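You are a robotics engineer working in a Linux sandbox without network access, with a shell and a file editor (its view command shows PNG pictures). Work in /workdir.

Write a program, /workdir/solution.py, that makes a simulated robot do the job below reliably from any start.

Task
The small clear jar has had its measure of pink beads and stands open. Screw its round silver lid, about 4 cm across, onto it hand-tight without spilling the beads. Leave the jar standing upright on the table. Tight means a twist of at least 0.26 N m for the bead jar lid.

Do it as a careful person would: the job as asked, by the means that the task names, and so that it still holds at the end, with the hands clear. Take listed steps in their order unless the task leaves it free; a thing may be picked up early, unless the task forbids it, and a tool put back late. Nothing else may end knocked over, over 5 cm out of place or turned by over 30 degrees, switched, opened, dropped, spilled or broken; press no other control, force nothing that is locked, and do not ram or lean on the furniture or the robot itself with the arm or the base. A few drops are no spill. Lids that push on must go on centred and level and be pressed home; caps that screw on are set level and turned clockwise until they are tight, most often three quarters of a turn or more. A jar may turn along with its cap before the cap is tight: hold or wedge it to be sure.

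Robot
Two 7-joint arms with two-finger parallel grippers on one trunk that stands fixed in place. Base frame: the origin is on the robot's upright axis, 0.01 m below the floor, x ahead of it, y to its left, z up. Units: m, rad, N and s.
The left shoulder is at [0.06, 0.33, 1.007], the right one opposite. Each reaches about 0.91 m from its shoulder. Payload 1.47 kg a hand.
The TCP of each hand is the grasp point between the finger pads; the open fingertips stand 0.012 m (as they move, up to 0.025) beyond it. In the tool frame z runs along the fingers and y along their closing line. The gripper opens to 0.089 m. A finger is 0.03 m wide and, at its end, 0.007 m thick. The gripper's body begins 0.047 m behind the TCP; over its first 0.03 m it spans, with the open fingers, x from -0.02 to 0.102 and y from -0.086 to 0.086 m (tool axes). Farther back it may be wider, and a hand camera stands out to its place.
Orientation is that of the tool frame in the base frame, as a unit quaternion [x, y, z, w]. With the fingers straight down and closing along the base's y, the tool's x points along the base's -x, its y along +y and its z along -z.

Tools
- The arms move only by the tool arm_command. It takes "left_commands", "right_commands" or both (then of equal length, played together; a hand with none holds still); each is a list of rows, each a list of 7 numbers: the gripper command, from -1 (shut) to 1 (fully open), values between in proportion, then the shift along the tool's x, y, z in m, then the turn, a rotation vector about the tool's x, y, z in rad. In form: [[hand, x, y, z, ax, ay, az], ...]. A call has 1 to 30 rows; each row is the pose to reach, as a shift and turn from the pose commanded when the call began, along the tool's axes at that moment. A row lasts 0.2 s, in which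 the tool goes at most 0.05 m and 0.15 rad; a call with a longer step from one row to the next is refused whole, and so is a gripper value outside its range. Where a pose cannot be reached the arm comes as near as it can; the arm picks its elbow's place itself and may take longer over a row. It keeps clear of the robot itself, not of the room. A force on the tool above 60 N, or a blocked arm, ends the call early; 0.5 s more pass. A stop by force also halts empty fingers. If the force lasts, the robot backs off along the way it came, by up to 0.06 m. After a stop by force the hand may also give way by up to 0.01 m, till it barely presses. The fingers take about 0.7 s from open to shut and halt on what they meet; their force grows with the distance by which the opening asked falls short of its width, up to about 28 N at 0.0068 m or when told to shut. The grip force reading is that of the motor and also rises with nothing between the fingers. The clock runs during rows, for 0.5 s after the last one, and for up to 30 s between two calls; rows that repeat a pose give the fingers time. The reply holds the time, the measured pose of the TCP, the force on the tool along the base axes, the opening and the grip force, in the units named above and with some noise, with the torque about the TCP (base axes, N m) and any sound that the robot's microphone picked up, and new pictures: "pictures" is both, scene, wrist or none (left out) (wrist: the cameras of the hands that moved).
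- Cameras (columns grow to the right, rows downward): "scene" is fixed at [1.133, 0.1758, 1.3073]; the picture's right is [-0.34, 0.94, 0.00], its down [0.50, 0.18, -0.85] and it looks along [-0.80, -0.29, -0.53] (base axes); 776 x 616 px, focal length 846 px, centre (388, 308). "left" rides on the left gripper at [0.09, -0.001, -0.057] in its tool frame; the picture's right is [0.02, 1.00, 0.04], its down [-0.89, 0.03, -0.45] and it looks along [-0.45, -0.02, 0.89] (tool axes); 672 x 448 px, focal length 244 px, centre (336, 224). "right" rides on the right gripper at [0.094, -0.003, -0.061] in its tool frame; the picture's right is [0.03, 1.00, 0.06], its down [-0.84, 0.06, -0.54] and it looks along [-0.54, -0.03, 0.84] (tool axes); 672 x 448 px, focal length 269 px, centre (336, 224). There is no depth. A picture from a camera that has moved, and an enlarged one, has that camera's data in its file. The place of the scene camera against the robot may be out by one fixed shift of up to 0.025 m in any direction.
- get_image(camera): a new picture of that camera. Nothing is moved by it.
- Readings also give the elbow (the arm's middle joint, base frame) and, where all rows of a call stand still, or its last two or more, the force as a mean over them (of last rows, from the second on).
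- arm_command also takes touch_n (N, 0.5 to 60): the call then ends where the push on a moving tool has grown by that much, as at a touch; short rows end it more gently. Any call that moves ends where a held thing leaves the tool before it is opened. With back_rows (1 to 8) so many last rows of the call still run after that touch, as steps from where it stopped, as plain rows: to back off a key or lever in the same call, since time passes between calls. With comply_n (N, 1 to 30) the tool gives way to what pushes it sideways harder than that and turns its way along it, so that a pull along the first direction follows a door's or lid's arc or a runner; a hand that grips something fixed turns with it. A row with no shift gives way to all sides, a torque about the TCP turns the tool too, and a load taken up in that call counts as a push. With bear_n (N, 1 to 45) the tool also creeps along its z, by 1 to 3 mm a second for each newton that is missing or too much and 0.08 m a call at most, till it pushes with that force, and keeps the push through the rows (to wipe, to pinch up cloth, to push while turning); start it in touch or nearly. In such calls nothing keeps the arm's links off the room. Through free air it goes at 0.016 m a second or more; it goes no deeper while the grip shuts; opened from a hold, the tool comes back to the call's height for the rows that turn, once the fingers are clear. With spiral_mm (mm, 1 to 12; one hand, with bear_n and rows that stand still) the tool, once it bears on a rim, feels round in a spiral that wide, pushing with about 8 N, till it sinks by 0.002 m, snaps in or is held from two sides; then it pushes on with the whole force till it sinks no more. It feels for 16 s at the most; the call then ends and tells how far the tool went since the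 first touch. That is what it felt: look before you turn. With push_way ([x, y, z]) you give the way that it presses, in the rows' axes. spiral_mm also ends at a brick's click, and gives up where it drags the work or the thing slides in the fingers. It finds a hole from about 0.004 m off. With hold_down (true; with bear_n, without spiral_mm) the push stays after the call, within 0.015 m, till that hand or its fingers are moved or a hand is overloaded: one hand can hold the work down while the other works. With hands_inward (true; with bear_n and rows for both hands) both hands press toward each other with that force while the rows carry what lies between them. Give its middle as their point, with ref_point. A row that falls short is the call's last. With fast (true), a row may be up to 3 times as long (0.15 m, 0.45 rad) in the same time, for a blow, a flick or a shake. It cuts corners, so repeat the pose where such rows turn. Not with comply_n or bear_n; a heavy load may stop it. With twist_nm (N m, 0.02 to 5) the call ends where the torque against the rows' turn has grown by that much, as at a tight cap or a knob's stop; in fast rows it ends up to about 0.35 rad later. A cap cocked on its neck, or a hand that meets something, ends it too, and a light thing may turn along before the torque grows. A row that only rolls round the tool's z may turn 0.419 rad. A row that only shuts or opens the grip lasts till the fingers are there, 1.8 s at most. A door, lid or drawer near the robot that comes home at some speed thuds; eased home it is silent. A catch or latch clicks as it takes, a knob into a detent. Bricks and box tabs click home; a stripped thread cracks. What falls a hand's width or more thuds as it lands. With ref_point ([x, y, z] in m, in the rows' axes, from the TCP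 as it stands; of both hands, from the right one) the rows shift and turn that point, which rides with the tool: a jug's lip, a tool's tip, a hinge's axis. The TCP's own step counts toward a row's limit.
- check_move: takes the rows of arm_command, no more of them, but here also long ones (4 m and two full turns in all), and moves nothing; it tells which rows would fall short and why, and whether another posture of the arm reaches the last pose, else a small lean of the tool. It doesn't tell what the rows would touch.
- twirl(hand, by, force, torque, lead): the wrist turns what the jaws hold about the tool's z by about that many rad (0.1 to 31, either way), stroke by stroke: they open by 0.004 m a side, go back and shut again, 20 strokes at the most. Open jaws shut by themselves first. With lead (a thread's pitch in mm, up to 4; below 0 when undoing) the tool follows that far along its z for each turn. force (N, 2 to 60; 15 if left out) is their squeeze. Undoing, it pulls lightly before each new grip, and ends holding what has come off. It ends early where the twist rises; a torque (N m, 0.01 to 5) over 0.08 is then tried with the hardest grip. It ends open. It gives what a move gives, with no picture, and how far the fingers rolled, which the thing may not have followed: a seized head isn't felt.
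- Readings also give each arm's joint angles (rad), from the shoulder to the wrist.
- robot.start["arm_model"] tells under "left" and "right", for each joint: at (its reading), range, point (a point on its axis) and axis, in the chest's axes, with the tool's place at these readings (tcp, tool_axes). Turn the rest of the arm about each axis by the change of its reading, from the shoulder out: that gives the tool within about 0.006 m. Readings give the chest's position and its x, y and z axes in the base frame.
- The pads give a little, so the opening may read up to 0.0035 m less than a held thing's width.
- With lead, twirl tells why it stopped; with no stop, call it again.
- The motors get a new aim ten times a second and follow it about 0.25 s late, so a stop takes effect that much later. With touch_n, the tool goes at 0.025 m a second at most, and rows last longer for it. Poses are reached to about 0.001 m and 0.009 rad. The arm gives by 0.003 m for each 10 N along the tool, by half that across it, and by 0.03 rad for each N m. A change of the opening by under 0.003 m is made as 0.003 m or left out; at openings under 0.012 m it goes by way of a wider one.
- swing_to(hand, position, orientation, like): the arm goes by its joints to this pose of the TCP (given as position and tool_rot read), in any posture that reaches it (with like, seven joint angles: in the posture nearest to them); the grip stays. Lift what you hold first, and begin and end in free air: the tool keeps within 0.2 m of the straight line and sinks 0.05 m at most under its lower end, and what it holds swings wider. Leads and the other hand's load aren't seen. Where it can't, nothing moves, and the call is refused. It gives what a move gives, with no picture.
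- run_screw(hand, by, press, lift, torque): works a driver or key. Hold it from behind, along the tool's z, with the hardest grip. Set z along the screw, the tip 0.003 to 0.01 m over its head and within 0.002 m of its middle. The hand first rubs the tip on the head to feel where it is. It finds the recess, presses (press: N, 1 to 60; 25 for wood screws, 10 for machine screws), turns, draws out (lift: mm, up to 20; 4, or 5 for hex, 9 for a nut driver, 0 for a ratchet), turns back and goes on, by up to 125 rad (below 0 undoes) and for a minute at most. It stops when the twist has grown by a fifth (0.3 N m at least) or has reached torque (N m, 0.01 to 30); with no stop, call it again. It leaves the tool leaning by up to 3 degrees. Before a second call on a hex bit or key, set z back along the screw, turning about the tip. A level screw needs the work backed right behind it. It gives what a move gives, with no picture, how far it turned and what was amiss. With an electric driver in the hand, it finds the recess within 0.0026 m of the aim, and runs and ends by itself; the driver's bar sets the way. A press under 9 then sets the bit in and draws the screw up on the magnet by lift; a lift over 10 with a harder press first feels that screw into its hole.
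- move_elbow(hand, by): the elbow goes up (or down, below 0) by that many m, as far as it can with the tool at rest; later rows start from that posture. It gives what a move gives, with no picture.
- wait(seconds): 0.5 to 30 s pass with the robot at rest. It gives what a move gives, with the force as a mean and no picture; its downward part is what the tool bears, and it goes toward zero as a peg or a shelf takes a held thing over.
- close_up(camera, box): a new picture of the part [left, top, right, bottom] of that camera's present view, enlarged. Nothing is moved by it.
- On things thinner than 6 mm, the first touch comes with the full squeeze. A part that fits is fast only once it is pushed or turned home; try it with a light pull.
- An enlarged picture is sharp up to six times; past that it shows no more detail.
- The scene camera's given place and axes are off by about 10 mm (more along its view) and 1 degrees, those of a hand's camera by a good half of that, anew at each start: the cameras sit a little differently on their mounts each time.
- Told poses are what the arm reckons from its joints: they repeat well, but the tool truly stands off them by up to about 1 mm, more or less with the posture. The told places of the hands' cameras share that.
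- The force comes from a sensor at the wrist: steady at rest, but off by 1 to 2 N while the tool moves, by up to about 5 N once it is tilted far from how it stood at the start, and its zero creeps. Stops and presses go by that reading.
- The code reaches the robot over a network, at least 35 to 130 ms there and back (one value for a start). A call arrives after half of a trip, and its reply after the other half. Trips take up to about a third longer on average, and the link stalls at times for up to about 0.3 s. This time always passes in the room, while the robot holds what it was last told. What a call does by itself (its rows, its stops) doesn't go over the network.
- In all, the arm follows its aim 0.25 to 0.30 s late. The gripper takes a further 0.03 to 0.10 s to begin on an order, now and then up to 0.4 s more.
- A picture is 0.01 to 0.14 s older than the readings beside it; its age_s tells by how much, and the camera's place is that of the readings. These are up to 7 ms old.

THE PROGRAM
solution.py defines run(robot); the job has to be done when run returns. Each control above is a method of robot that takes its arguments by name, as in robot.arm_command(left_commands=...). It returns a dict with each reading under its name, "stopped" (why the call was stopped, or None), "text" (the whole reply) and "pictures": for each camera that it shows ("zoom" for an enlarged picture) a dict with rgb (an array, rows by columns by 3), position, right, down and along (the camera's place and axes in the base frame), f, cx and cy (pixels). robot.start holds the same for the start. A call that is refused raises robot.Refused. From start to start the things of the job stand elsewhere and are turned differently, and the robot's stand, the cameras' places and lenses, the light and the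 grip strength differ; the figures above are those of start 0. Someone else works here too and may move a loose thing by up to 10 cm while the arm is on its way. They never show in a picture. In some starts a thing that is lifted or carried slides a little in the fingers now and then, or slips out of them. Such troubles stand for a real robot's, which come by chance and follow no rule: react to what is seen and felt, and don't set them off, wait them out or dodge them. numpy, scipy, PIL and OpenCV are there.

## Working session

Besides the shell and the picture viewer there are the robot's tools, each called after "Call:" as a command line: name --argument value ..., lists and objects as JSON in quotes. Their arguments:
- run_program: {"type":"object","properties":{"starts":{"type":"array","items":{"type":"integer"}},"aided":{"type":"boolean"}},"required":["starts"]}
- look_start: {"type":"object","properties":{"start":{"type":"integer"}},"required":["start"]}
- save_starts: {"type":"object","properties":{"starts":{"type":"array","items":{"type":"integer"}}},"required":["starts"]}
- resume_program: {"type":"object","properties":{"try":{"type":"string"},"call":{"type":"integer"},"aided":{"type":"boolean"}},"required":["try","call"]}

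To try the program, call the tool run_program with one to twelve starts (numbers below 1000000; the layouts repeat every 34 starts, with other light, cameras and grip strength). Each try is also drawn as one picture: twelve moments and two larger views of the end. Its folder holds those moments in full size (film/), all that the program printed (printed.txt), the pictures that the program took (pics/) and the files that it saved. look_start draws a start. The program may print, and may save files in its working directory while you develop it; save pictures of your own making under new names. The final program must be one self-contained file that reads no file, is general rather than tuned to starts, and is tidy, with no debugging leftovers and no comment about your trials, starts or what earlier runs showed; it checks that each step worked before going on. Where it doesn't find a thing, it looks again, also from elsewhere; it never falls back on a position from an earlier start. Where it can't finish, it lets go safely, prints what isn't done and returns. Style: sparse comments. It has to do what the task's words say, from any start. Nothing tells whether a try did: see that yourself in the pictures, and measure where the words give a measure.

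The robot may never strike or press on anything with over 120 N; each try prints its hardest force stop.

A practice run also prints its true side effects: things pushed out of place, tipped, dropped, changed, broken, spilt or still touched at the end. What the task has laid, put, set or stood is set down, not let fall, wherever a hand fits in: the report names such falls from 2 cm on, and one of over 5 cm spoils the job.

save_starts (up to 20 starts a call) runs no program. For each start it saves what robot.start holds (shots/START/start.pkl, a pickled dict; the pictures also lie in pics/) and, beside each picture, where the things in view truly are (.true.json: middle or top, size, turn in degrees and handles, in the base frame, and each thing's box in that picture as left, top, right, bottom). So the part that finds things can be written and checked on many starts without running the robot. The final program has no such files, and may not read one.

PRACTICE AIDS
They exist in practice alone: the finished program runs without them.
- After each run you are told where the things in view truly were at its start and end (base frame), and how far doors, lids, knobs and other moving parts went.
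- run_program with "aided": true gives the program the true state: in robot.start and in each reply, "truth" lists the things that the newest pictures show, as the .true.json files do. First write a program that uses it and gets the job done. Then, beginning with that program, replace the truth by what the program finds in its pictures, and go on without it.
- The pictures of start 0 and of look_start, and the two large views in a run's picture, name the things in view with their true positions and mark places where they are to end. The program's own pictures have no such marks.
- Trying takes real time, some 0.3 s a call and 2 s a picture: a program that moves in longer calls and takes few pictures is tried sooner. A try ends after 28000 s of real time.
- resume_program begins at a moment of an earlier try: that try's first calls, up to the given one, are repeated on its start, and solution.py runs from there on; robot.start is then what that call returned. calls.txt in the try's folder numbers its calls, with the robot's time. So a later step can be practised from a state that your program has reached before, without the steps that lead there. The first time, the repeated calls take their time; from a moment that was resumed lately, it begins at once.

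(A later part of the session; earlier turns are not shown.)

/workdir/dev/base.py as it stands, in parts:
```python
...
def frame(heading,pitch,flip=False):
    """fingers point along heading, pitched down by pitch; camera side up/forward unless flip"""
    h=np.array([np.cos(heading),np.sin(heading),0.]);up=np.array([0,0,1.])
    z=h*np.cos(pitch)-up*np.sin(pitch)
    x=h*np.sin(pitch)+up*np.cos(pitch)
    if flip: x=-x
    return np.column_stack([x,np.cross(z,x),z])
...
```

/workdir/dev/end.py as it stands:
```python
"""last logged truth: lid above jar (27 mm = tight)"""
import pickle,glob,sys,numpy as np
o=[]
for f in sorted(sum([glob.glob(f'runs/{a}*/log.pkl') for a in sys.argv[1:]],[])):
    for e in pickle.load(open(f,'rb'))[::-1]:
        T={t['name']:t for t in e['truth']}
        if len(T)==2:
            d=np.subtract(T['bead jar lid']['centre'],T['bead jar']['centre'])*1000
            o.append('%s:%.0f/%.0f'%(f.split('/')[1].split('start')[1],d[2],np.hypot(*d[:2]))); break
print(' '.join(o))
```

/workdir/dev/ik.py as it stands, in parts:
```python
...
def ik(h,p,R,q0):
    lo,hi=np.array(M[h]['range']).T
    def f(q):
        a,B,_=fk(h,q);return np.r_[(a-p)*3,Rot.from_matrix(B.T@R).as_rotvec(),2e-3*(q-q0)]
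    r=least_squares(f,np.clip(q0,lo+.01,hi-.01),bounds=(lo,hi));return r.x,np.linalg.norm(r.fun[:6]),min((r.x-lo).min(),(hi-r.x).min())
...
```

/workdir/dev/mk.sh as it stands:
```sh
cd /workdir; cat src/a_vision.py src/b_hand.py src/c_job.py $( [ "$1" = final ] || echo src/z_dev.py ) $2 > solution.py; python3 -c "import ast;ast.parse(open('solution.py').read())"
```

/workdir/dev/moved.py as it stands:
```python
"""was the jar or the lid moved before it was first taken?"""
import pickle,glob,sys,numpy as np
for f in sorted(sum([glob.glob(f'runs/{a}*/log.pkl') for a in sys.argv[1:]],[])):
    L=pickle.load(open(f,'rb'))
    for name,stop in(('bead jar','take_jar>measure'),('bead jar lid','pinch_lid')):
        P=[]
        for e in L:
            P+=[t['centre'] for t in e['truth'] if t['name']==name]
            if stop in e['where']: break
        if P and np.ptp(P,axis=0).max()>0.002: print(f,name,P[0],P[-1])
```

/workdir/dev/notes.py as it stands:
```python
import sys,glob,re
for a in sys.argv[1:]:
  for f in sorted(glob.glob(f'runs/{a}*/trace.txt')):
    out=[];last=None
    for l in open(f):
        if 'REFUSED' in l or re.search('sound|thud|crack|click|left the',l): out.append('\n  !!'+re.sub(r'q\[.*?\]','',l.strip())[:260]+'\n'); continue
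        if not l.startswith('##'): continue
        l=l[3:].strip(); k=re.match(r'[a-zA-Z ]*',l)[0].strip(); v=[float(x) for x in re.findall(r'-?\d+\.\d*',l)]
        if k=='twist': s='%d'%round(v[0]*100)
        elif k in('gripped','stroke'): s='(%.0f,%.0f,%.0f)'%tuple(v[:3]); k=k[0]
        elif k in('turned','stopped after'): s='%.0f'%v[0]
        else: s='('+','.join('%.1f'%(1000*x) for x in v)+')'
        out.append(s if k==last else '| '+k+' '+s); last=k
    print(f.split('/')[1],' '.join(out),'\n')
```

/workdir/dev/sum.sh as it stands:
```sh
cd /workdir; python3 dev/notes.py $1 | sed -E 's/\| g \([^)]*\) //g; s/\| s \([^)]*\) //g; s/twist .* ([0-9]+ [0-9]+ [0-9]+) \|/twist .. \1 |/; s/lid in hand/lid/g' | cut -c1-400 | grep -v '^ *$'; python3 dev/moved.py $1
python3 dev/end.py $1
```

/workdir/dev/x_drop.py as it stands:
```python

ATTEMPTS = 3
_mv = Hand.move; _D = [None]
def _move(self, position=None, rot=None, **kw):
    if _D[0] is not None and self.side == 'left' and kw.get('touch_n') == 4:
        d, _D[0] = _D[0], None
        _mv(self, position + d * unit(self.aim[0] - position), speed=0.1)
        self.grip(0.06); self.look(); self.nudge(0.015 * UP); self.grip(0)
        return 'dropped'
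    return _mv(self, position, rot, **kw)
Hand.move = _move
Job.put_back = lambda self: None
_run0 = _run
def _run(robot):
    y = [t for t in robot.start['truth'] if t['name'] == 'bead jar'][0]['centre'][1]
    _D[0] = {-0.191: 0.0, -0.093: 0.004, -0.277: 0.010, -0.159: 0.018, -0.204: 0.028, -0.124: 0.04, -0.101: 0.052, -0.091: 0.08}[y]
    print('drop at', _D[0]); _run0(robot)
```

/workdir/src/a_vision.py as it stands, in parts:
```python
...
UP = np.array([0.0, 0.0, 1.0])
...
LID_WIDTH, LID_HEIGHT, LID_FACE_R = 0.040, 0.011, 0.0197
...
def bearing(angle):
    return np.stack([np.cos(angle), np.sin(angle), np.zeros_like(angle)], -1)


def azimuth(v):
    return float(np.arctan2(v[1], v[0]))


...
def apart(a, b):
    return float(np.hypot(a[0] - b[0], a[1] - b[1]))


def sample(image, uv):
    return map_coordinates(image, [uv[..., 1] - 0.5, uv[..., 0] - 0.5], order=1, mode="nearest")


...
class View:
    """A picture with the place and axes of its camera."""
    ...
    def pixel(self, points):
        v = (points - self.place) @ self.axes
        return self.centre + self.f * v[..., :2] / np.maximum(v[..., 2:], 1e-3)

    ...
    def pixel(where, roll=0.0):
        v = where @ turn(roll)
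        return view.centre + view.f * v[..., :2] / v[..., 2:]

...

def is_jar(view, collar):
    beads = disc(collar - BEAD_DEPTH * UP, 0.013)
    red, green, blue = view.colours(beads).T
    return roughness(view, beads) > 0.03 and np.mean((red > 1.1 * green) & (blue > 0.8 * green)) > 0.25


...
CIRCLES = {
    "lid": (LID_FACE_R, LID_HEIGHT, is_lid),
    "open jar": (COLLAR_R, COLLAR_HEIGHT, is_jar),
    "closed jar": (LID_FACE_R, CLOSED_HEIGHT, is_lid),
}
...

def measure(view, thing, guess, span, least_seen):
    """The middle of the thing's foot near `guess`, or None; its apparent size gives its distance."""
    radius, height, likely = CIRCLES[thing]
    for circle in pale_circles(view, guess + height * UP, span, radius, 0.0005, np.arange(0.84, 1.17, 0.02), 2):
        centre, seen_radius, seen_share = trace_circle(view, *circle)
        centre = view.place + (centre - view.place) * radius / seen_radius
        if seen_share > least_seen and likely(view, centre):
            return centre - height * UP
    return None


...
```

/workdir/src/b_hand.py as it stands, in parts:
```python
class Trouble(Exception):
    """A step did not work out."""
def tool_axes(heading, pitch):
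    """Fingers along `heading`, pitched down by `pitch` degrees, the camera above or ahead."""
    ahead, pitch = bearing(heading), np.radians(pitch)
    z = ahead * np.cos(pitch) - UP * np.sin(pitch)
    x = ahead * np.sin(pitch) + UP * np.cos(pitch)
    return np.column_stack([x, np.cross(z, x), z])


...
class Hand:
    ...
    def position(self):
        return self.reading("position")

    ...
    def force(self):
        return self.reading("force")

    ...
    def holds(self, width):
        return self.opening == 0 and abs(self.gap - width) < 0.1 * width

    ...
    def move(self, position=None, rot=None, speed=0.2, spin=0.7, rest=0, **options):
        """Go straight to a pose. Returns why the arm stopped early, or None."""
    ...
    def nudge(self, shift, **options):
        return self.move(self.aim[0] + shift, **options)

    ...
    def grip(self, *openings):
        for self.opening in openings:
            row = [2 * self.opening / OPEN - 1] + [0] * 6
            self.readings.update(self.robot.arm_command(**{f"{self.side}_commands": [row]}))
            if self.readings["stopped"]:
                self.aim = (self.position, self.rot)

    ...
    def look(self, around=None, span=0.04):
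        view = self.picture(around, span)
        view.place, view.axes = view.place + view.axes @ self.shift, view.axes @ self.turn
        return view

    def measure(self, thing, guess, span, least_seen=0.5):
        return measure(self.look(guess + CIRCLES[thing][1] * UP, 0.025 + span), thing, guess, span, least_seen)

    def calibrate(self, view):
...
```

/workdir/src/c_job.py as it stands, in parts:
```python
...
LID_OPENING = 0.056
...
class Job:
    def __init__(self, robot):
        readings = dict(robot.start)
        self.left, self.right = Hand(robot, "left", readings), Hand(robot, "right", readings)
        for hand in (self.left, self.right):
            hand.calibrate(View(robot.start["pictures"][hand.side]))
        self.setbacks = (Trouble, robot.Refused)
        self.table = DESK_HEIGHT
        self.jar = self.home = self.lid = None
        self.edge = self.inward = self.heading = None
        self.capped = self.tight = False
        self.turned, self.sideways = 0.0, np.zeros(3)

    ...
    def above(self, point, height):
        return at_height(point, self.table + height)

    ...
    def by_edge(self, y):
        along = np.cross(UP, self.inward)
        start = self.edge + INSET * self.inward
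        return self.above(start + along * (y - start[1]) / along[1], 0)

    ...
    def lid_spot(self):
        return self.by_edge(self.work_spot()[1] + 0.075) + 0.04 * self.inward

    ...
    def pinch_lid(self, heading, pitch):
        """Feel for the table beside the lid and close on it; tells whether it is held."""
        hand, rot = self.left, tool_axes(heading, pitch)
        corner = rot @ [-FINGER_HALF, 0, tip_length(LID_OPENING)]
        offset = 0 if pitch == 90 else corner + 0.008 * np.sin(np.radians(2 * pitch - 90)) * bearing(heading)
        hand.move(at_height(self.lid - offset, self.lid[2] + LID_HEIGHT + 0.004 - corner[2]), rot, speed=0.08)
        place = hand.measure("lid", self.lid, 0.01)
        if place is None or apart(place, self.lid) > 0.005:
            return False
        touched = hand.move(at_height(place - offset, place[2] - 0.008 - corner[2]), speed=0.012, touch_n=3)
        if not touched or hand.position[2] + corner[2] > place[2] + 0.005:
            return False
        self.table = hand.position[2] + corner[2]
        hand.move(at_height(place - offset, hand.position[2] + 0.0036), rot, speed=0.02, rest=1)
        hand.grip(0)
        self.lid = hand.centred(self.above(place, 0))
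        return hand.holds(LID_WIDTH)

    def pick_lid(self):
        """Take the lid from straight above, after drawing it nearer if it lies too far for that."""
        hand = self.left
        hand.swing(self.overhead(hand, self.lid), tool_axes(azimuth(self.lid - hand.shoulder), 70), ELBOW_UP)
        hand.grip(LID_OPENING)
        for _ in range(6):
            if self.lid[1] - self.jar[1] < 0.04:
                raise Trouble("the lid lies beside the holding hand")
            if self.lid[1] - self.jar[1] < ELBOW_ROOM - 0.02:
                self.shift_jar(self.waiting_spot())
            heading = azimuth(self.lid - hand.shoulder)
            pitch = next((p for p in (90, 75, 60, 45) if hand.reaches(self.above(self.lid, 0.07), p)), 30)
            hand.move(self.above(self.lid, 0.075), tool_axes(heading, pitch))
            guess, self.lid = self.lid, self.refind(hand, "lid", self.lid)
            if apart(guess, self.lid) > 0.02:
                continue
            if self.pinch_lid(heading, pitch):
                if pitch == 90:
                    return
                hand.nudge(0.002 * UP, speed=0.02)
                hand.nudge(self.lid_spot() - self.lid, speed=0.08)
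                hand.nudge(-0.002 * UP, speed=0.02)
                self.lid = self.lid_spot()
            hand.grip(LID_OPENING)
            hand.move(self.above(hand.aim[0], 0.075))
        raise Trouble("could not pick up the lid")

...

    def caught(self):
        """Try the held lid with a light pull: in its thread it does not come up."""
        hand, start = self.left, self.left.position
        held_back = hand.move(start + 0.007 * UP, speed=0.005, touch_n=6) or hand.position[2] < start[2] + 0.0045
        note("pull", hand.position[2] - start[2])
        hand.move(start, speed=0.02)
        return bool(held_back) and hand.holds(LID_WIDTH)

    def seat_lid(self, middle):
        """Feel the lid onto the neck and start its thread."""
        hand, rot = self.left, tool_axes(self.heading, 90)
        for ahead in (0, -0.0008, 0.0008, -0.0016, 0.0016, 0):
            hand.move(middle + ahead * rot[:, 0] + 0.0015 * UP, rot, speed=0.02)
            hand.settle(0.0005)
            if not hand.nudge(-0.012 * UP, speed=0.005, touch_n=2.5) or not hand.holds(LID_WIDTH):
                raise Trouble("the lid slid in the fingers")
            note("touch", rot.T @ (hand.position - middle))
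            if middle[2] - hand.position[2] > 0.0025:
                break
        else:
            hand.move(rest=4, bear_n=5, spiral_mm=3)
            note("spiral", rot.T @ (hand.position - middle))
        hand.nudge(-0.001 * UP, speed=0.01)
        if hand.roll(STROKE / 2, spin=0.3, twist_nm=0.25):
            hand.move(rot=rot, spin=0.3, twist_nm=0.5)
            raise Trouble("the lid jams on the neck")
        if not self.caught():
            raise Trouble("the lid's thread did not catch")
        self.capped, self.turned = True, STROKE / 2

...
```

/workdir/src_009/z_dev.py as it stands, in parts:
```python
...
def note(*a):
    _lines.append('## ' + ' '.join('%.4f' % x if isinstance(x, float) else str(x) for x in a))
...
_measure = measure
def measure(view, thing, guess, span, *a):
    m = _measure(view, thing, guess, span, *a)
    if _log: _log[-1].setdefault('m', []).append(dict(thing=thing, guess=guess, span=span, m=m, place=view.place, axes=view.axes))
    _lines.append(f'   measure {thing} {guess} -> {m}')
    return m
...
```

```bash
cd /workdir && sh dev/sum.sh 024; for n in 28 24; do grep -E 'bring_lid>measure|caught' runs/024_start$n/trace.txt | sed -E 's/q\[[^]]*\]//; s/work>//' | cut -c1-190; done
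```

```text
024_start24 | lid None () | pull (7.7) | lid (3.8,-0.4,2.0) | touch (0.3,0.2,-0.1) (-0.7,0.6,0.0) (0.8,-0.3,-0.1) (-1.7,0.2,-0.2) (1.5,1.2,-0.1) (0.5,0.4,-0.3) | spiral (2.0,-1.3,-0.2) | pull (2.3) | turned 945 | pull (6.7) 
024_start26 | pull (8.3) | lid None () | pull (6.6) | lid (1.3,0.1,0.8) | touch (-0.2,0.3,4.5) | pull (1.7) | stopped after 251 | twist .. 32 43 60 | turned 275 
024_start27 | pull (6.6) | lid (0.9,0.2,0.3) | touch (-0.4,0.2,4.5) | pull (1.1) | stopped after 269 | twist .. 16 37 57 | turned 272 
024_start28 | lid (3.5,0.4,0.9) | touch (0.0,-0.5,0.0) (-0.9,0.0,0.1) (0.5,0.3,0.1) (-1.8,0.2,0.2) (1.4,0.2,0.1) (-0.0,-0.2,0.2) | spiral (-2.7,-1.4,0.1) | pull (2.1) | turned 945 | pull (6.9) | lid (4.4,0.1,0.0) | touch (0.2,-0.0,0.5) (-1.1,-0.1,0.3) (1.1,0.1,0.3) (-1.9,0.2,0.3) (1.6,-0.1,0.4) (-0.8,-0.1,0.3) | spiral (-4.6,-0.2,0.3) | pull (2.0) | turned 945 | pull (7.0) 
24:40/1 26:40/1 27:41/1 28:41/2
148 bring_lid>measure>look>picture right jar [0.579, -0.106, 0.785] yaw 117.0 tilt 0 jar lid [0.58, -0.106, 0.827] yaw 70.0 tilt 180
176 seat_lid>caught>move l t243.2 p[0.5785,-0.1038,0.8414] yaw-18.3 F[-0.3,0.2,-0.1] Tz-0.01 g0.0399  
177 seat_lid>caught>move l t244.3 p[0.5792,-0.1043,0.839] yaw-18.3 F[-1.5,1.1,4.9] Tz-0.01 g0.0399  
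230 let_go>release_lid>clear_rim>caught>move l t374.3 p[0.5817,-0.1041,0.8387] yaw-17.8 F[-0.4,-0.3,-0.1] Tz0.01 g0.0399  
231 let_go>release_lid>clear_rim>caught>move l t375.3 p[0.5818,-0.1046,0.8319] yaw-17.9 F[-0.9,-0.3,0.2] Tz0.0 g0.0399  
301 bring_lid>measure>look>picture right jar [0.581, -0.106, 0.785] yaw 115.0 tilt 0 jar lid [0.583, -0.106, 0.826] yaw -95.0 tilt 180
322 seat_lid>caught>move l t513.1 p[0.5783,-0.1055,0.8409] yaw-18.3 F[-0.2,-0.3,-0.4] Tz0.01 g0.0399  
323 seat_lid>caught>move l t514.1 p[0.5783,-0.1061,0.839] yaw-18.3 F[-0.5,0.1,5.6] Tz0.02 g0.0399  
377 let_go>release_lid>clear_rim>caught>move l t648.2 p[0.5822,-0.1053,0.8396] yaw-17.9 F[-0.5,0.2,-0.3] Tz0.01 g0.0399  
378 let_go>release_lid>clear_rim>caught>move l t649.2 p[0.5821,-0.1054,0.8332] yaw-17.9 F[-0.5,0.2,0.0] Tz0.0 g0.0399  
128 bring_lid>measure>look>picture right jar [0.567, -0.121, 0.794] yaw 158.0 tilt 0 jar lid [0.566, -0.12, 0.834] yaw 168.0 tilt 180
129 let_go>release_lid>clear_rim>caught>move l t184.8 p[0.5671,-0.1187,0.8612] yaw25.4 F[0.1,0.2,0.1] Tz-0.02 g0.0405  
130 let_go>release_lid>clear_rim>caught>move l t185.8 p[0.5668,-0.1186,0.8542] yaw25.4 F[0.0,0.0,0.3] Tz-0.01 g0.0405  
200 bring_lid>measure>look>picture right jar [0.566, -0.12, 0.794] yaw 157.0 tilt 0 jar lid [0.565, -0.12, 0.834] yaw -132.0 tilt 180
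232 seat_lid>caught>move l t341.9 p[0.5694,-0.116,0.8508] yaw-19.1 F[0.1,0.2,0.1] Tz-0.01 g0.0396  
233 seat_lid>caught>move l t343.0 p[0.5701,-0.1168,0.8483] yaw-19.0 F[-0.6,0.7,4.7] Tz-0.01 g0.0396  
287 let_go>release_lid>clear_rim>caught>move l t476.1 p[0.5682,-0.1193,0.8474] yaw-19.2 F[-0.3,-0.2,0.1] Tz-0.01 g0.04  
288 let_go>release_lid>clear_rim>caught>move l t477.2 p[0.5678,-0.1192,0.8408] yaw-19.2 F[-0.5,0.3,0.0] Tz-0.02 g0.04  
```

```bash
cd /workdir && cat > dev/th.py <<'E'
import pickle,glob,sys,os
exec(open('src/a_vision.py').read())
np.set_printoptions(precision=3,suppress=True,linewidth=200)
D=[]
for f in sorted(glob.glob('runs/0*/log.pkl')):
    if int(f[5:8])<14: continue
    for e in pickle.load(open(f,'rb')):
        for m in e.get('m',[]):
            t=[t for t in e['truth'] if t['name']=='bead jar lid']
            if m['thing']=='lid' and m['m'] is not None and t and e['hand']=='left' and 'pick_lid' in e['where']:
                v=View(dict(e['pic'],rgb=cv2.imdecode(e['pic']['rgb'],1))); v.place,v.axes=m['place'],m['axes']
                top=m['m']+LID_HEIGHT*UP
                rays=bearing(np.linspace(0,2*np.pi,60,endpoint=False))
                light=np.log(cv2.GaussianBlur(v.rgb.sum(2),(0,0),1.5)+30); r=[]
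                for hi in (0.0175,0.0182,0.0187):
                    pr=sample(light,v.pixel(top+np.linspace(0.010,hi,12)[:,None]*rays[:,None]))
                    st=np.abs(np.diff(pr,2,axis=1)).max(1)
                    r+=[np.percentile(st,50),np.percentile(st,75)]
                D.append((t[0]['tilt']>90,'pinch' in e['where'],r,f[5:-8],e['n']))
for fl in(0,1):
    for pi in(0,1):
        r=np.array([d[2] for d in D if d[0]==fl and d[1]==pi]); print('flipped',fl,'pinch',pi,len(r),'min',r.min(0),'max',r.max(0))
E
python3 dev/th.py; python3 - <<'E'
import pickle
s=pickle.load(open('/workdir/shots/0/start.pkl','rb'))
print(s['arm_model']['left']['range'])
E
cat dev/ik.py | head -40
```

```text
flipped 0 pinch 0 130 min [0.004 0.008 0.006 0.014 0.013 0.027] max [0.028 0.037 0.035 0.059 0.055 0.155]
flipped 0 pinch 1 120 min [0.01  0.015 0.014 0.028 0.022 0.049] max [0.036 0.054 0.042 0.114 0.071 0.204]
flipped 1 pinch 0 17 min [0.057 0.087 0.09  0.144 0.118 0.204] max [0.104 0.229 0.166 0.354 0.172 0.371]
flipped 1 pinch 1 13 min [0.062 0.1   0.19  0.295 0.215 0.311] max [0.1   0.147 0.263 0.454 0.309 0.459]
[[-3.05433, 3.05433], [-2.02458, 2.05949], [-3.05433, 3.05433], [-0.05236, 3.15905], [-3.05433, 3.05433], [-1.65806, 3.10669], [-3.05433, 3.05433]]
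import pickle,numpy as np
from scipy.optimize import least_squares
from base import *
M=pickle.load(open('shots/0/start.pkl','rb'))['arm_model']
def fk(h,q):
    m=M[h];R=np.eye(3);t=np.array([0,0,1.007]);pts=[]
    for a,p,ax,qi in zip(m['at'],m['point'],m['axis'],q):
        p=np.array(p);pts.append(R@p+t);Q=Rot.from_rotvec(np.array(ax)*(qi-a)).as_matrix()
        t=t+R@(p-Q@p);R=R@Q
    return R@m['tcp']+t,R@np.array(m['tool_axes']).T,np.array(pts)
def ik(h,p,R,q0):
    lo,hi=np.array(M[h]['range']).T
    def f(q):
        a,B,_=fk(h,q);return np.r_[(a-p)*3,Rot.from_matrix(B.T@R).as_rotvec(),2e-3*(q-q0)]
    r=least_squares(f,np.clip(q0,lo+.01,hi-.01),bounds=(lo,hi));return r.x,np.linalg.norm(r.fun[:6]),min((r.x-lo).min(),(hi-r.x).min())
if __name__=='__main__':
    np.set_printoptions(precision=2)
    for y,hd in((-0.35,0),(-0.35,20),(-0.2,0),(-0.2,20),(-.06,0),(-.06,20)):
        for q0 in([-1,1.2,1.2,2.3,-.8,-1,-1.],[1.7,1.6,-.9,2.1,.9,-1,.9],[0,.6,0,2.2,0,-1.4,0]):
            q,e,m=ik('right',np.array([.58,y,.788]),frame(np.radians(hd),0),np.array(q0));P=fk('right',q)[2]
            print(y,hd,q,'err %.3f margin %.2f'%(e,m),'elbow',P[3],'wrist',P[5])
```

```bash
cd /workdir && PYTHONPATH=dev python3 - <<'E'
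from ik import *
np.set_printoptions(precision=2,suppress=True)
for x,y,hd in((.53,.2,0),(.53,.1,0),(.66,.2,0),(.66,.1,0),(.53,.05,-25),(.64,.05,-25)):
    q=np.array([0,.3,.2,2,0,.5,.2]); o=[]
    for pitch in(90,60,30,15,8,0):
        R=frame(np.radians(hd),pitch if 0 else np.radians(pitch)) if 0 else None
        a=np.array([np.cos(np.radians(hd)),np.sin(np.radians(hd)),0]);U=np.array([0,0,1.]);p=np.radians(pitch)
        z=a*np.cos(p)-U*np.sin(p);xx=a*np.sin(p)+U*np.cos(p);R=np.column_stack([xx,np.cross(z,xx),z])
        q,e,m=ik('left',np.array([x,y,.77])-.02*z,R,q)
        if pitch in(90,15,0): o.append(f'{pitch}: {q} e{e:.3f}')
    print(x,y,hd,*o)
E
```

```text
0.53 0.2 0 90: [ 0.09  0.34  0.18  2.17 -0.1   0.64  0.34] e0.000 15: [-0.01  0.48  0.45  2.68 -2.71  1.37  2.94] e0.000 0: [ 0.1   0.76  0.35  2.64 -2.77  1.87  3.  ] e0.000
0.53 0.1 0 90: [ 0.27  0.44  0.19  2.02 -0.13  0.69  0.54] e0.000 15: [ 0.61  0.51  0.14  2.48 -2.37  1.24  2.98] e0.000 0: [ 0.58  0.75  0.22  2.44 -2.39  1.7   3.05] e0.000
0.66 0.2 0 90: [ 0.12  0.69  0.12  1.59 -0.1   0.87  0.27] e0.000 15: [ 0.75  1.1  -0.39  2.17  0.44 -1.22  0.36] e0.000 0: [ 0.73  1.34 -0.38  1.95  0.6  -1.46  0.38] e0.000
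0.66 0.1 0 90: [ 0.27  0.79  0.12  1.42 -0.11  0.94  0.43] e0.000 15: [ 1.3   1.31 -0.75  2.07  0.68 -0.83  0.65] e0.000 0: [ 1.3   1.58 -0.74  1.85  1.03 -0.99  0.56] e0.000
0.53 0.05 -25 90: [ 0.29  0.51  0.26  1.92 -0.19  0.74  0.23] e0.000 15: [ 0.84  1.03 -0.2   2.37  0.23 -1.51  0.24] e0.000 0: [ 1.14  1.38 -0.47  2.19  0.54 -1.66  0.6 ] e0.000
0.64 0.05 -25 90: [ 0.31  0.8   0.2   1.41 -0.17  0.95  0.11] e0.000 15: [ 0.52  1.06 -0.07  2.06  0.03 -1.28  0.06] e0.000 0: [ 0.52  1.3  -0.06  1.83  0.06 -1.56  0.06] e0.000
```

```bash
cd /workdir && python3 - <<'E'
p='/workdir/src/a_vision.py'; s=open(p).read()
s=s.replace('''def is_jar(view, collar):''','''def is_upturned(view, lid):
    """A lid on its back shows its inner wall where the top is smooth."""
    rays = bearing(np.linspace(0, 2 * np.pi, 60, endpoint=False))
    points = lid + LID_HEIGHT * UP + np.linspace(0.010, 0.0182, 12)[:, None] * rays[:, None]
    light = sample(np.log(cv2.GaussianBlur(view.rgb.sum(2), (0, 0), 1.5) + 30), view.pixel(points))
    return np.median(np.abs(np.diff(light, 2, axis=1)).max(1)) > 0.1


def is_jar(view, collar):''')
s=s.replace("def measure(view, thing, guess, span, least_seen):","def measure(view, thing, guess, span, least_seen=0.5):")
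open(p,'w').write(s)

p='/workdir/src/b_hand.py'; s=open(p).read()
s=s.replace('''    def measure(self, thing, guess, span, least_seen=0.5):
        return measure(self.look(guess + CIRCLES[thing][1] * UP, 0.025 + span), thing, guess, span, least_seen)
''','''    def measure(self, thing, guess, span, **options):
        return measure(self.look(guess + CIRCLES[thing][1] * UP, 0.025 + span), thing, guess, span, **options)
''')
open(p,'w').write(s)
p='/workdir/src/z_dev.py'; s=open(p).read()
s=s.replace("span, *a)","span, **a)")
open(p,'w').write(s)

p='/workdir/src/c_job.py'; s=open(p).read()
s=s.replace("self.capped = self.tight = False","self.upturned = self.capped = self.tight = False")
s=s.replace('''        place = hand.measure("lid", self.lid, 0.01)
        if place is None or apart(place, self.lid) > 0.005:
            return False
''','''        view = hand.look(self.lid + LID_HEIGHT * UP, 0.035)
        place = measure(view, "lid", self.lid, 0.01)
        if place is None or apart(place, self.lid) > 0.005:
            return False
        self.upturned = is_upturned(view, place)
''')
s=s.replace('''    def pick_lid(self):
        """Take the lid from straight above, after drawing it nearer if it lies too far for that."""''','''    def draw_lid_near(self):
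        for shift in (0.002 * UP, self.lid_spot() - self.lid, -0.002 * UP):
            self.left.nudge(shift, speed=0.08)
        self.lid = self.lid_spot()

    def turn_lid_over(self):
        """Stand the held lid on its side, take it anew and lay it on its rim."""
        hand = self.left
        self.lid = self.by_edge(0.2)
        self.lid[0] = max(self.lid[0], hand.shoulder[0] + 0.58)

        def pose(height, pitch, **options):
            rot = tool_axes(azimuth(self.lid - hand.shoulder), pitch)
            hand.move(self.above(self.lid, height) - 0.02 * rot[:, 2], rot, speed=0.08, **options)

        pose(0.009, 90)
        for middle in (0.009, LID_WIDTH / 2):
            hand.grip(LID_WIDTH + 0.008)
            pose(middle, 112)
            hand.grip(0)
            pose(0.035, 112)
            pose(0.035, 24)
            pose(0.01, 24, touch_n=3)

    def pick_lid(self):
        """Take the lid from straight above, once it lies near enough and the right way up."""''')
old=s[s.index("            if self.pinch_lid(heading, pitch):"):s.index("            hand.grip(LID_OPENING)\n            hand.move(self.above(hand.aim[0], 0.075))")]
new='''            if self.pinch_lid(heading, pitch):
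                if pitch < 90:
                    self.draw_lid_near()
                elif self.upturned:
                    self.turn_lid_over()
                else:
                    return
'''
s=s.replace(old,new)
old=s[s.index("    def caught(self):"):s.index("    def seat_lid(self")]
new='''    def caught(self):
        """Try the held lid with two light pulls: in its thread it does not come up."""
        hand, start = self.left, self.left.position
        for _ in range(2):
            hand.move(hand.position + 0.006 * UP, speed=0.005, touch_n=5)
        rise = hand.position[2] - start[2]
        note("pull", rise, hand.force[2] / 1000)
        hand.move(start, speed=0.02)
        return rise < 0.006 and hand.holds(LID_WIDTH)

'''
s=s.replace(old,new)
open(p,'w').write(s)
E
sed -i 's/^ATTEMPTS = 3/ATTEMPTS = 4/' dev/x_drop.py; sh dev/mk.sh dev dev/x_drop.py
```

```text
(no output)
```

Call:
run_program --starts '[24,22,15,6,28]' --aided true

```text
start 24: the program ran to its end; ended at 285 s after 186 calls; force stops 0; side effects: none; picture: runs/025_start24/film.png
truly, at the start (base frame, m): bead jar middle [0.718, -0.277, 0.794], turned 143.0 degrees; bead jar lid middle [0.671, 0.017, 0.77], turned -94.0 degrees
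truly, at the end (base frame, m): bead jar middle [0.567, -0.121, 0.794], turned 158.0 degrees; bead jar lid middle [0.567, -0.121, 0.821], turned -19.0 degrees
truly, parts that move: striped card cover turns from 0 (shut) to 110 (open) degrees: 20.8 at the start, 20.8 to 20.8 on the way, 20.8 at the end; blank kraft card cover turns from 0 (shut) to 110 (open) degrees: 23.2 at the start, 23.2 to 23.2 on the way, 23.2 at the end; kraft greeting card cover turns from 0 (shut) to 110 (open) degrees: 50 at the start, 50 to 50 on the way, 50 at the end
drop at 0.01
Setback: the lid slipped on its way

start 22: the program ran to its end; ended at 311 s after 218 calls; force stops 0; side effects: none; picture: runs/025_start22/film.png
truly, at the start (base frame, m): bead jar middle [0.715, -0.159, 0.784], turned 98.0 degrees; bead jar lid middle [0.663, 0.048, 0.761], turned -86.0 degrees
truly, at the end (base frame, m): bead jar middle [0.579, -0.111, 0.784], turned 104.0 degrees; bead jar lid middle [0.579, -0.111, 0.811], turned -16.0 degrees
truly, parts that move: striped card cover turns from 0 (shut) to 110 (open) degrees: 20.8 at the start, 20.8 to 20.8 on the way, 20.8 at the end; blank kraft card cover turns from 0 (shut) to 110 (open) degrees: 23.2 at the start, 23.2 to 23.2 on the way, 23.2 at the end; kraft greeting card cover turns from 0 (shut) to 110 (open) degrees: 50 at the start, 50 to 50 on the way, 50 at the end
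drop at 0.018
Setback: the lid slipped on its way

start 15: the program ran to its end; ended at 304 s after 217 calls; force stops 0; side effects: none; picture: runs/025_start15/film.png
truly, at the start (base frame, m): bead jar middle [0.757, -0.204, 0.781], turned -112.0 degrees; bead jar lid middle [0.719, 0.084, 0.758], turned -89.0 degrees
truly, at the end (base frame, m): bead jar middle [0.623, -0.048, 0.781], turned -108.0 degrees
truly, parts that move: pink envelope flap turns from 180 (shut) to 10 (open) degrees: 172 at the start, 172 to 172 on the way, 172 at the end; striped card cover turns from 0 (shut) to 110 (open) degrees: 20.8 at the start, 20.8 to 20.8 on the way, 20.8 at the end; kraft greeting card cover turns from 0 (shut) to 110 (open) degrees: 50 at the start, 50 to 50 on the way, 50 at the end
drop at 0.028
Setback: the lid slipped on its way

start 6: the program ran to its end; ended at 287 s after 204 calls; force stops 0; side effects: none; picture: runs/025_start6/film.png
truly, at the start (base frame, m): bead jar middle [0.71, -0.124, 0.797], turned -78.0 degrees; bead jar lid middle [0.7, -0.009, 0.773], turned -91.0 degrees
truly, at the end (base frame, m): bead jar middle [0.605, -0.076, 0.797], turned -78.0 degrees; bead jar lid middle [0.605, -0.076, 0.824], turned -89.0 degrees
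truly, parts that move: blank kraft card cover turns from 0 (shut) to 110 (open) degrees: 23.4 at the start, 23.4 to 23.4 on the way, 23.4 at the end; striped card cover turns from 0 (shut) to 110 (open) degrees: 20.8 at the start, 20.8 to 20.8 on the way, 20.8 at the end; kraft greeting card cover turns from 0 (shut) to 110 (open) degrees: 50 at the start, 50 to 50 on the way, 50 at the end
drop at 0.04
Setback: the lid slipped on its way

start 28: the program ran to its end; ended at 303 s after 217 calls; force stops 0; side effects: none; picture: runs/025_start28/film.png
truly, at the start (base frame, m): bead jar middle [0.768, -0.101, 0.785], turned 113.0 degrees; bead jar lid middle [0.679, 0.013, 0.762], turned -92.0 degrees
truly, at the end (base frame, m): bead jar middle [0.58, -0.106, 0.785], turned 103.0 degrees; bead jar lid middle [0.58, -0.106, 0.812], turned -89.0 degrees
truly, parts that move: blank kraft card cover turns from 0 (shut) to 110 (open) degrees: 23.2 at the start, 23.2 to 23.2 on the way, 23.2 at the end; striped card cover turns from 0 (shut) to 110 (open) degrees: 20.8 at the start, 20.8 to 20.8 on the way, 20.8 at the end
drop at 0.052
Setback: the lid slipped on its way
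```

```bash
cd /workdir && sh dev/sum.sh 025; for n in 24 22 15 6 28; do grep 'pinch_lid>look' runs/025_start$n/trace.txt | awk '{printf "%s ",$NF}'; echo; done; grep 'turn_lid_over' runs/025_start15/trace.txt | sed -E 's/work>pick_lid>turn_lid_over>//' | cut -c1-150
```

```text
025_start15 | lid (1.6,-0.5,0.7) | touch (0.2,0.4,-0.1) (-0.9,0.3,4.3) | pull (5.1,-1.7) | stopped after 250 | twist .. 31 40 58 | turned 273 
025_start22 | lid (1.0,-1.1,2.1) | touch (-0.4,-0.2,4.4) | pull (4.9,-1.5) | stopped after 256 | twist .. 22 32 60 | turned 273 
025_start24 | lid (0.6,-0.2,-0.1) | touch (0.0,0.3,4.2) | pull (2.6,-4.8) | stopped after 267 | twist 28 43 60 | turned 270 
025_start28 | lid (2.0,0.4,-0.4) | touch (0.6,0.1,0.5) (-0.8,-0.1,4.7) | pull (3.3,-1.4) | stopped after 257 | twist .. 17 40 58 | turned 272 
025_start6 | lid (0.1,0.2,0.2) | touch (-0.2,-0.3,4.3) | pull (3.2,-1.0) | stopped after 267 | twist .. 49 52 53 | turned 273 
15:40/2 22:40/2 24:39/1 28:41/2 6:40/1
0 180 0 
0 180 180 0 
0 180 0 
0 0 0 0 
0 180 0 
111 move l t155.9 p[0.6396,0.1991,0.7816] yaw-12.7 F[-0.8,0.1,-0.1] Tz-0.01 g0.0396 q[0.1,0.7,0.2,1.7,-0.1,0.8,0.1] 
112 grip l t156.9 p[0.64,0.2001,0.7814] yaw-12.6 F[-0.2,0.2,0.1] Tz0.0 g0.048 q[0.1,0.7,0.2,1.7,-0.1,0.8,0.1] 
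113 move l t158.1 p[0.6477,0.1982,0.7801] yaw-12.7 F[-0.8,0.5,-0.1] Tz0.03 g0.048 q[0.1,1.1,0.2,0.9,-0.1,1.5,0.1] 
114 grip l t159.7 p[0.6469,0.1982,0.7803] yaw-12.6 F[-0.6,0.0,2.8] Tz-0.01 g0.0396 q[0.1,1.1,0.2,0.9,-0.1,1.5,0.1] 
115 move l t160.7 p[0.6468,0.1985,0.8057] yaw-12.6 F[-0.8,0.0,0.1] Tz0.0 g0.0396 q[0.1,1.0,0.2,0.9,-0.1,1.6,0.1] 
116 move l t163.7 p[0.6216,0.2044,0.7957] yaw-12.8 F[-0.5,0.1,-0.3] Tz0.01 g0.0396 q[0.5,0.8,-0.3,2.3,-0.0,-1.2,0.2] 
117 move l t165.2 p[0.6219,0.204,0.7829] yaw-12.7 F[-0.4,0.6,0.9] Tz-0.04 g0.0396 q[0.4,0.9,-0.2,2.3,-0.0,-1.2,0.2] stopped in row 2 (left hand): the 
118 grip l t166.2 p[0.6218,0.204,0.7828] yaw-12.7 F[-0.3,0.7,0.3] Tz-0.07 g0.0476 q[0.4,0.9,-0.2,2.3,-0.0,-1.2,0.2] 
119 move l t169.2 p[0.6475,0.1977,0.7903] yaw-12.6 F[-0.2,-0.2,0.5] Tz-0.01 g0.0476 q[0.1,1.0,0.2,0.9,-0.2,1.6,0.1] 
120 grip l t170.8 p[0.6477,0.198,0.7904] yaw-12.7 F[-0.6,-0.2,0.0] Tz-0.02 g0.0404 q[0.1,1.1,0.2,0.9,-0.2,1.6,0.1] 
121 move l t171.6 p[0.647,0.1981,0.8053] yaw-12.7 F[-0.4,0.1,-0.4] Tz0.01 g0.0404 q[0.1,1.0,0.2,0.9,-0.2,1.6,0.1] 
122 move l t174.5 p[0.622,0.204,0.7956] yaw-12.7 F[0.3,0.7,-0.3] Tz-0.08 g0.0404 q[0.6,0.9,-0.4,2.3,-0.0,-1.2,0.3] 
123 move l t176.3 p[0.6224,0.2037,0.7757] yaw-12.7 F[-0.3,0.6,0.4] Tz-0.04 g0.0404 q[0.5,0.9,-0.4,2.3,-0.0,-1.2,0.3] stopped in row 2 (left hand): the
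```

```bash
cd /workdir && grep -h 'caught' runs/025*/trace.txt | awk '{print $2,$5,$7,$11}' | sed -E 's/p\[[^,]*,[^,]*,//; s/>caught>move//' | paste - - - | cut -c1-200; grep -E 'turn_lid_over|pinch_lid>look' runs/025_start22/trace.txt | sed -E 's/work>pick_lid>(turn_lid_over>)?//; s/q\[[^]]*\]//' | cut -c1-130 | head -16
```

```text
work>seat_lid 0.8333] F[-0.4,0.2,-1.5] stopped	work>seat_lid 0.8361] F[-0.3,0.7,-1.7] stopped	work>seat_lid 0.8341] F[0.1,1.4,4.2] 
work>seat_lid 0.8376] F[-0.2,0.5,-1.2] stopped	work>seat_lid 0.8398] F[-0.3,1.0,-1.5] stopped	work>seat_lid 0.8379] F[-0.5,2.9,4.4] 
work>seat_lid 0.8448] F[1.1,-2.7,-3.6] 	work>seat_lid 0.8458] F[1.5,-3.2,-4.8] 	work>seat_lid 0.8431] F[0.7,-1.9,1.3] 
work>seat_lid 0.8345] F[0.2,-1.1,0.2] stopped	work>seat_lid 0.8369] F[-1.0,0.7,-1.4] stopped	work>seat_lid 0.8353] F[-2.4,1.4,3.0] 
work>seat_lid 0.847] F[0.6,-1.2,0.3] stopped	work>seat_lid 0.8495] F[-0.1,-0.1,-1.0] stopped	work>seat_lid 0.8477] F[-1.0,1.1,3.2] 
38 pinch_lid>look>picture left jar [0.579, -0.11, 0.784] yaw 106.0 tilt 0 jar lid [0.663, 0.048, 0.761] yaw -86.0 tilt 0
108 pinch_lid>look>picture left jar [0.583, -0.173, 0.784] yaw 104.0 tilt 0 jar lid [0.673, -0.041, 0.761] yaw -86.0 tilt 180
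120 pinch_lid>look>picture left jar [0.583, -0.173, 0.784] yaw 104.0 tilt 0 jar lid [0.612, -0.031, 0.761] yaw -86.0 tilt 180
124 move l t169.3 p[0.6394,0.1995,0.7847] yaw-12.6 F[0.2,0.2,0.4] Tz0.01 g0.0396  
125 grip l t170.3 p[0.6396,0.1998,0.7847] yaw-12.6 F[0.0,0.2,0.3] Tz0.01 g0.0475  
126 move l t171.6 p[0.6478,0.1987,0.7835] yaw-12.5 F[-0.4,0.8,1.3] Tz0.0 g0.0475  
127 grip l t173.2 p[0.6475,0.198,0.7844] yaw-12.6 F[0.3,-0.6,2.8] Tz0.01 g0.0393  
128 move l t174.2 p[0.6471,0.1985,0.8088] yaw-12.5 F[-0.3,0.3,-0.2] Tz0.01 g0.0393  
129 move l t177.3 p[0.6215,0.2037,0.7982] yaw-12.8 F[0.1,-0.4,1.6] Tz0.04 g0.0393  
130 move l t178.7 p[0.6221,0.2041,0.7882] yaw-12.8 F[0.5,-0.1,2.1] Tz-0.01 g0.0393  stopped in row 2 (left hand): the force on the
131 grip l t179.7 p[0.6221,0.2042,0.7881] yaw-12.8 F[0.5,0.0,1.5] Tz-0.01 g0.0475  
132 move l t182.7 p[0.6475,0.198,0.7943] yaw-12.4 F[-0.1,0.5,-0.4] Tz0.03 g0.0475  
133 grip l t184.3 p[0.6476,0.1982,0.7945] yaw-12.4 F[-0.2,0.1,-0.2] Tz-0.01 g0.0399  
134 move l t186.0 p[0.6477,0.1984,0.8091] yaw-12.4 F[-0.3,0.4,-0.3] Tz0.02 g0.0399  
135 move l t189.7 p[0.6224,0.2044,0.7993] yaw-12.3 F[0.3,0.0,1.1] Tz-0.01 g0.0399  
136 move l t191.5 p[0.6225,0.205,0.7801] yaw-12.4 F[0.3,0.4,2.6] Tz-0.04 g0.0399  stopped in row 2 (left hand): the force on the t
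```

```bash
cd /workdir && python3 - <<'E'
p='/workdir/src/c_job.py'; s=open(p).read()
old=s[s.index("    def caught(self):"):s.index("    def seat_lid(self")]
new='''    def caught(self):
        """Ease off, then try the held lid with a light pull: in its thread it does not come up."""
        hand, start = self.left, self.left.position
        hand.move(start + 0.003 * UP, speed=0.005, touch_n=4)
        eased = hand.position
        hand.move(eased + 0.007 * UP, speed=0.005, touch_n=4)
        rise = hand.position[2] - eased[2]
        note("pull", rise, hand.force[2] / 1000)
        hand.move(start, speed=0.02)
        return rise < 0.005 and hand.holds(LID_WIDTH)

'''
s=s.replace(old,new)
open(p,'w').write(s)
E
cat > dev/x_fail.py <<'E'

# inject one kind of trouble per start
_sv, _st, _cj, _sl = Job.survey, Job.stroke, Job.carry_jar, Job.seat_lid; _K = [None]; _n = [0]
def _survey(s):
    _sv(s)
    if _K[0] == 'edge near': s.edge = s.edge - 0.1 * s.inward; _K[0] = None
    if _K[0] == 'edge far': s.edge = s.edge + 0.07 * s.inward; _K[0] = None
def _stroke(s):
    _n[0] += 1
    if _K[0] == 'stroke2' and _n[0] == 2 or _K[0] == 'stroke3' and _n[0] == 3: raise Trouble('injected')
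    r = _st(s)
    if _K[0] == 'tight' and r: _K[0] = None; raise Trouble('injected')
    return r
def _seat(s, m):
    _sl(s, m)
    if _K[0] == 'forget': _K[0] = None; s.left.grip(0.06); s.left.nudge(0.08 * UP); s.left.nudge(np.array([0, .1, 0])); s.capped = False; s.turned = 0; raise Trouble('injected')
Job.survey, Job.stroke, Job.seat_lid = _survey, _stroke, _seat
_run0 = _run
def _run(robot):
    y = [t for t in robot.start['truth'] if t['name'] == 'bead jar'][0]['centre'][1]
    _K[0] = {-0.191: 'edge near', -0.093: 'edge far', -0.277: 'stroke2', -0.159: 'stroke3', -0.204: 'tight', -0.124: 'forget'}[y]
    print('inject', _K[0]); _run0(robot)
E
sh dev/mk.sh dev dev/x_fail.py
```

```text
(no output)
```

Call:
run_program --starts '[26,27,24,22,15,6]' --aided true

```text
start 26: the program ran to its end; ended at 237 s after 166 calls; force stops 0; side effects: none; picture: runs/026_start26/film.png
truly, at the start (base frame, m): bead jar middle [0.638, -0.191, 0.798], turned -100.0 degrees; bead jar lid middle [0.666, 0.093, 0.774], turned -90.0 degrees
truly, at the end (base frame, m): bead jar middle [0.636, -0.19, 0.798], turned -87.0 degrees; bead jar lid middle [0.636, -0.19, 0.825], turned 45.0 degrees; envelope middle [0.794, -0.443, 0.771], turned -131.0 degrees
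truly, parts that move: striped card cover turns from 0 (shut) to 110 (open) degrees: 20.8 at the start, 20.8 to 20.8 on the way, 20.8 at the end; blank kraft card cover turns from 0 (shut) to 110 (open) degrees: 23.2 at the start, 23.2 to 23.2 on the way, 23.2 at the end; pink envelope flap turns from 180 (shut) to 10 (open) degrees: 172 at the start, 172 to 172 on the way, 172 at the end; kraft greeting card cover turns from 0 (shut) to 110 (open) degrees: 50 at the start, 50 to 50 on the way, 50 at the end
inject edge near
Setback: felt no table under the jar

start 27: the program ran to its end; ended at 225 s after 153 calls; force stops 0; side effects: none; picture: runs/026_start27/film.png
truly, at the start (base frame, m): bead jar middle [0.717, -0.093, 0.796], turned 106.0 degrees; bead jar lid middle [0.674, 0.029, 0.772], turned -89.0 degrees
truly, at the end (base frame, m): bead jar middle [0.718, -0.092, 0.796], turned 100.0 degrees
truly, parts that move: striped card cover turns from 0 (shut) to 110 (open) degrees: 20.8 at the start, 20.8 to 20.8 on the way, 20.8 at the end; blank kraft card cover turns from 0 (shut) to 110 (open) degrees: 23.2 at the start, 23.2 to 23.2 on the way, 23.2 at the end; kraft greeting card cover turns from 0 (shut) to 110 (open) degrees: 50 at the start, 50 to 50 on the way, 50 at the end
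inject edge far
Setback: the holding hand met something

start 24: the program ran to its end; ended at 222 s after 132 calls; force stops 0; side effects: none; picture: runs/026_start24/film.png
truly, at the start (base frame, m): bead jar middle [0.718, -0.277, 0.794], turned 143.0 degrees; bead jar lid middle [0.671, 0.017, 0.77], turned -94.0 degrees
truly, at the end (base frame, m): bead jar middle [0.719, -0.276, 0.794], turned 142.0 degrees; bead jar lid middle [0.719, -0.276, 0.821], turned 31.0 degrees
truly, parts that move: striped card cover turns from 0 (shut) to 110 (open) degrees: 20.8 at the start, 20.8 to 20.8 on the way, 20.8 at the end; blank kraft card cover turns from 0 (shut) to 110 (open) degrees: 23.2 at the start, 23.2 to 23.2 on the way, 23.2 at the end; kraft greeting card cover turns from 0 (shut) to 110 (open) degrees: 50 at the start, 50 to 50 on the way, 50 at the end
inject stroke2
Setback: injected

start 22: the program ran to its end; ended at 227 s after 149 calls; force stops 0; side effects: none; picture: runs/026_start22/film.png
truly, at the start (base frame, m): bead jar middle [0.715, -0.159, 0.784], turned 98.0 degrees; bead jar lid middle [0.663, 0.048, 0.761], turned -86.0 degrees
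truly, at the end (base frame, m): bead jar middle [0.714, -0.159, 0.784], turned 97.0 degrees; bead jar lid middle [0.714, -0.159, 0.811], turned 47.0 degrees
truly, parts that move: striped card cover turns from 0 (shut) to 110 (open) degrees: 20.8 at the start, 20.8 to 20.8 on the way, 20.8 at the end; blank kraft card cover turns from 0 (shut) to 110 (open) degrees: 23.2 at the start, 23.2 to 23.2 on the way, 23.2 at the end
inject stroke3
Setback: injected

start 15: the program ran to its end; ended at 253 s after 176 calls; force stops 0; side effects: none; picture: runs/026_start15/film.png
truly, at the start (base frame, m): bead jar middle [0.757, -0.204, 0.781], turned -112.0 degrees; bead jar lid middle [0.719, 0.084, 0.758], turned -89.0 degrees
truly, at the end (base frame, m): bead jar middle [0.756, -0.203, 0.781], turned -120.0 degrees; bead jar lid middle [0.756, -0.203, 0.808], turned 33.0 degrees
truly, parts that move: pink envelope flap turns from 180 (shut) to 10 (open) degrees: 172 at the start, 172 to 172 on the way, 172 at the end; striped card cover turns from 0 (shut) to 110 (open) degrees: 20.8 at the start, 20.8 to 20.8 on the way, 20.8 at the end; kraft greeting card cover turns from 0 (shut) to 110 (open) degrees: 50 at the start, 50 to 50 on the way, 50 at the end
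inject tight
Setback: injected

start 6: the program ran to its end; ended at 501 s after 311 calls; force stops 0; side effects: none; picture: runs/026_start6/film.png
truly, at the start (base frame, m): bead jar middle [0.71, -0.124, 0.797], turned -78.0 degrees; bead jar lid middle [0.7, -0.009, 0.773], turned -91.0 degrees
truly, at the end (base frame, m): bead jar middle [0.6, -0.073, 0.797], turned -78.0 degrees; bead jar lid middle [0.6, -0.073, 0.826], turned -87.0 degrees
truly, parts that move: blank kraft card cover turns from 0 (shut) to 110 (open) degrees: 23.4 at the start, 23.4 to 23.4 on the way, 23.4 at the end; striped card cover turns from 0 (shut) to 110 (open) degrees: 20.8 at the start, 20.8 to 20.8 on the way, 20.8 at the end; kraft greeting card cover turns from 0 (shut) to 110 (open) degrees: 50 at the start, 50 to 50 on the way, 50 at the end
inject forget
Setback: injected
Setback: lost hold of the lid
Setback: lost hold of the lid
Setback: lost hold of the lid
Setback: lost hold of the lid
Setback: lost hold of the lid
Setback: lost hold of the lid
Setback: lost hold of the lid
Not done: the lid is not screwed on tight
```

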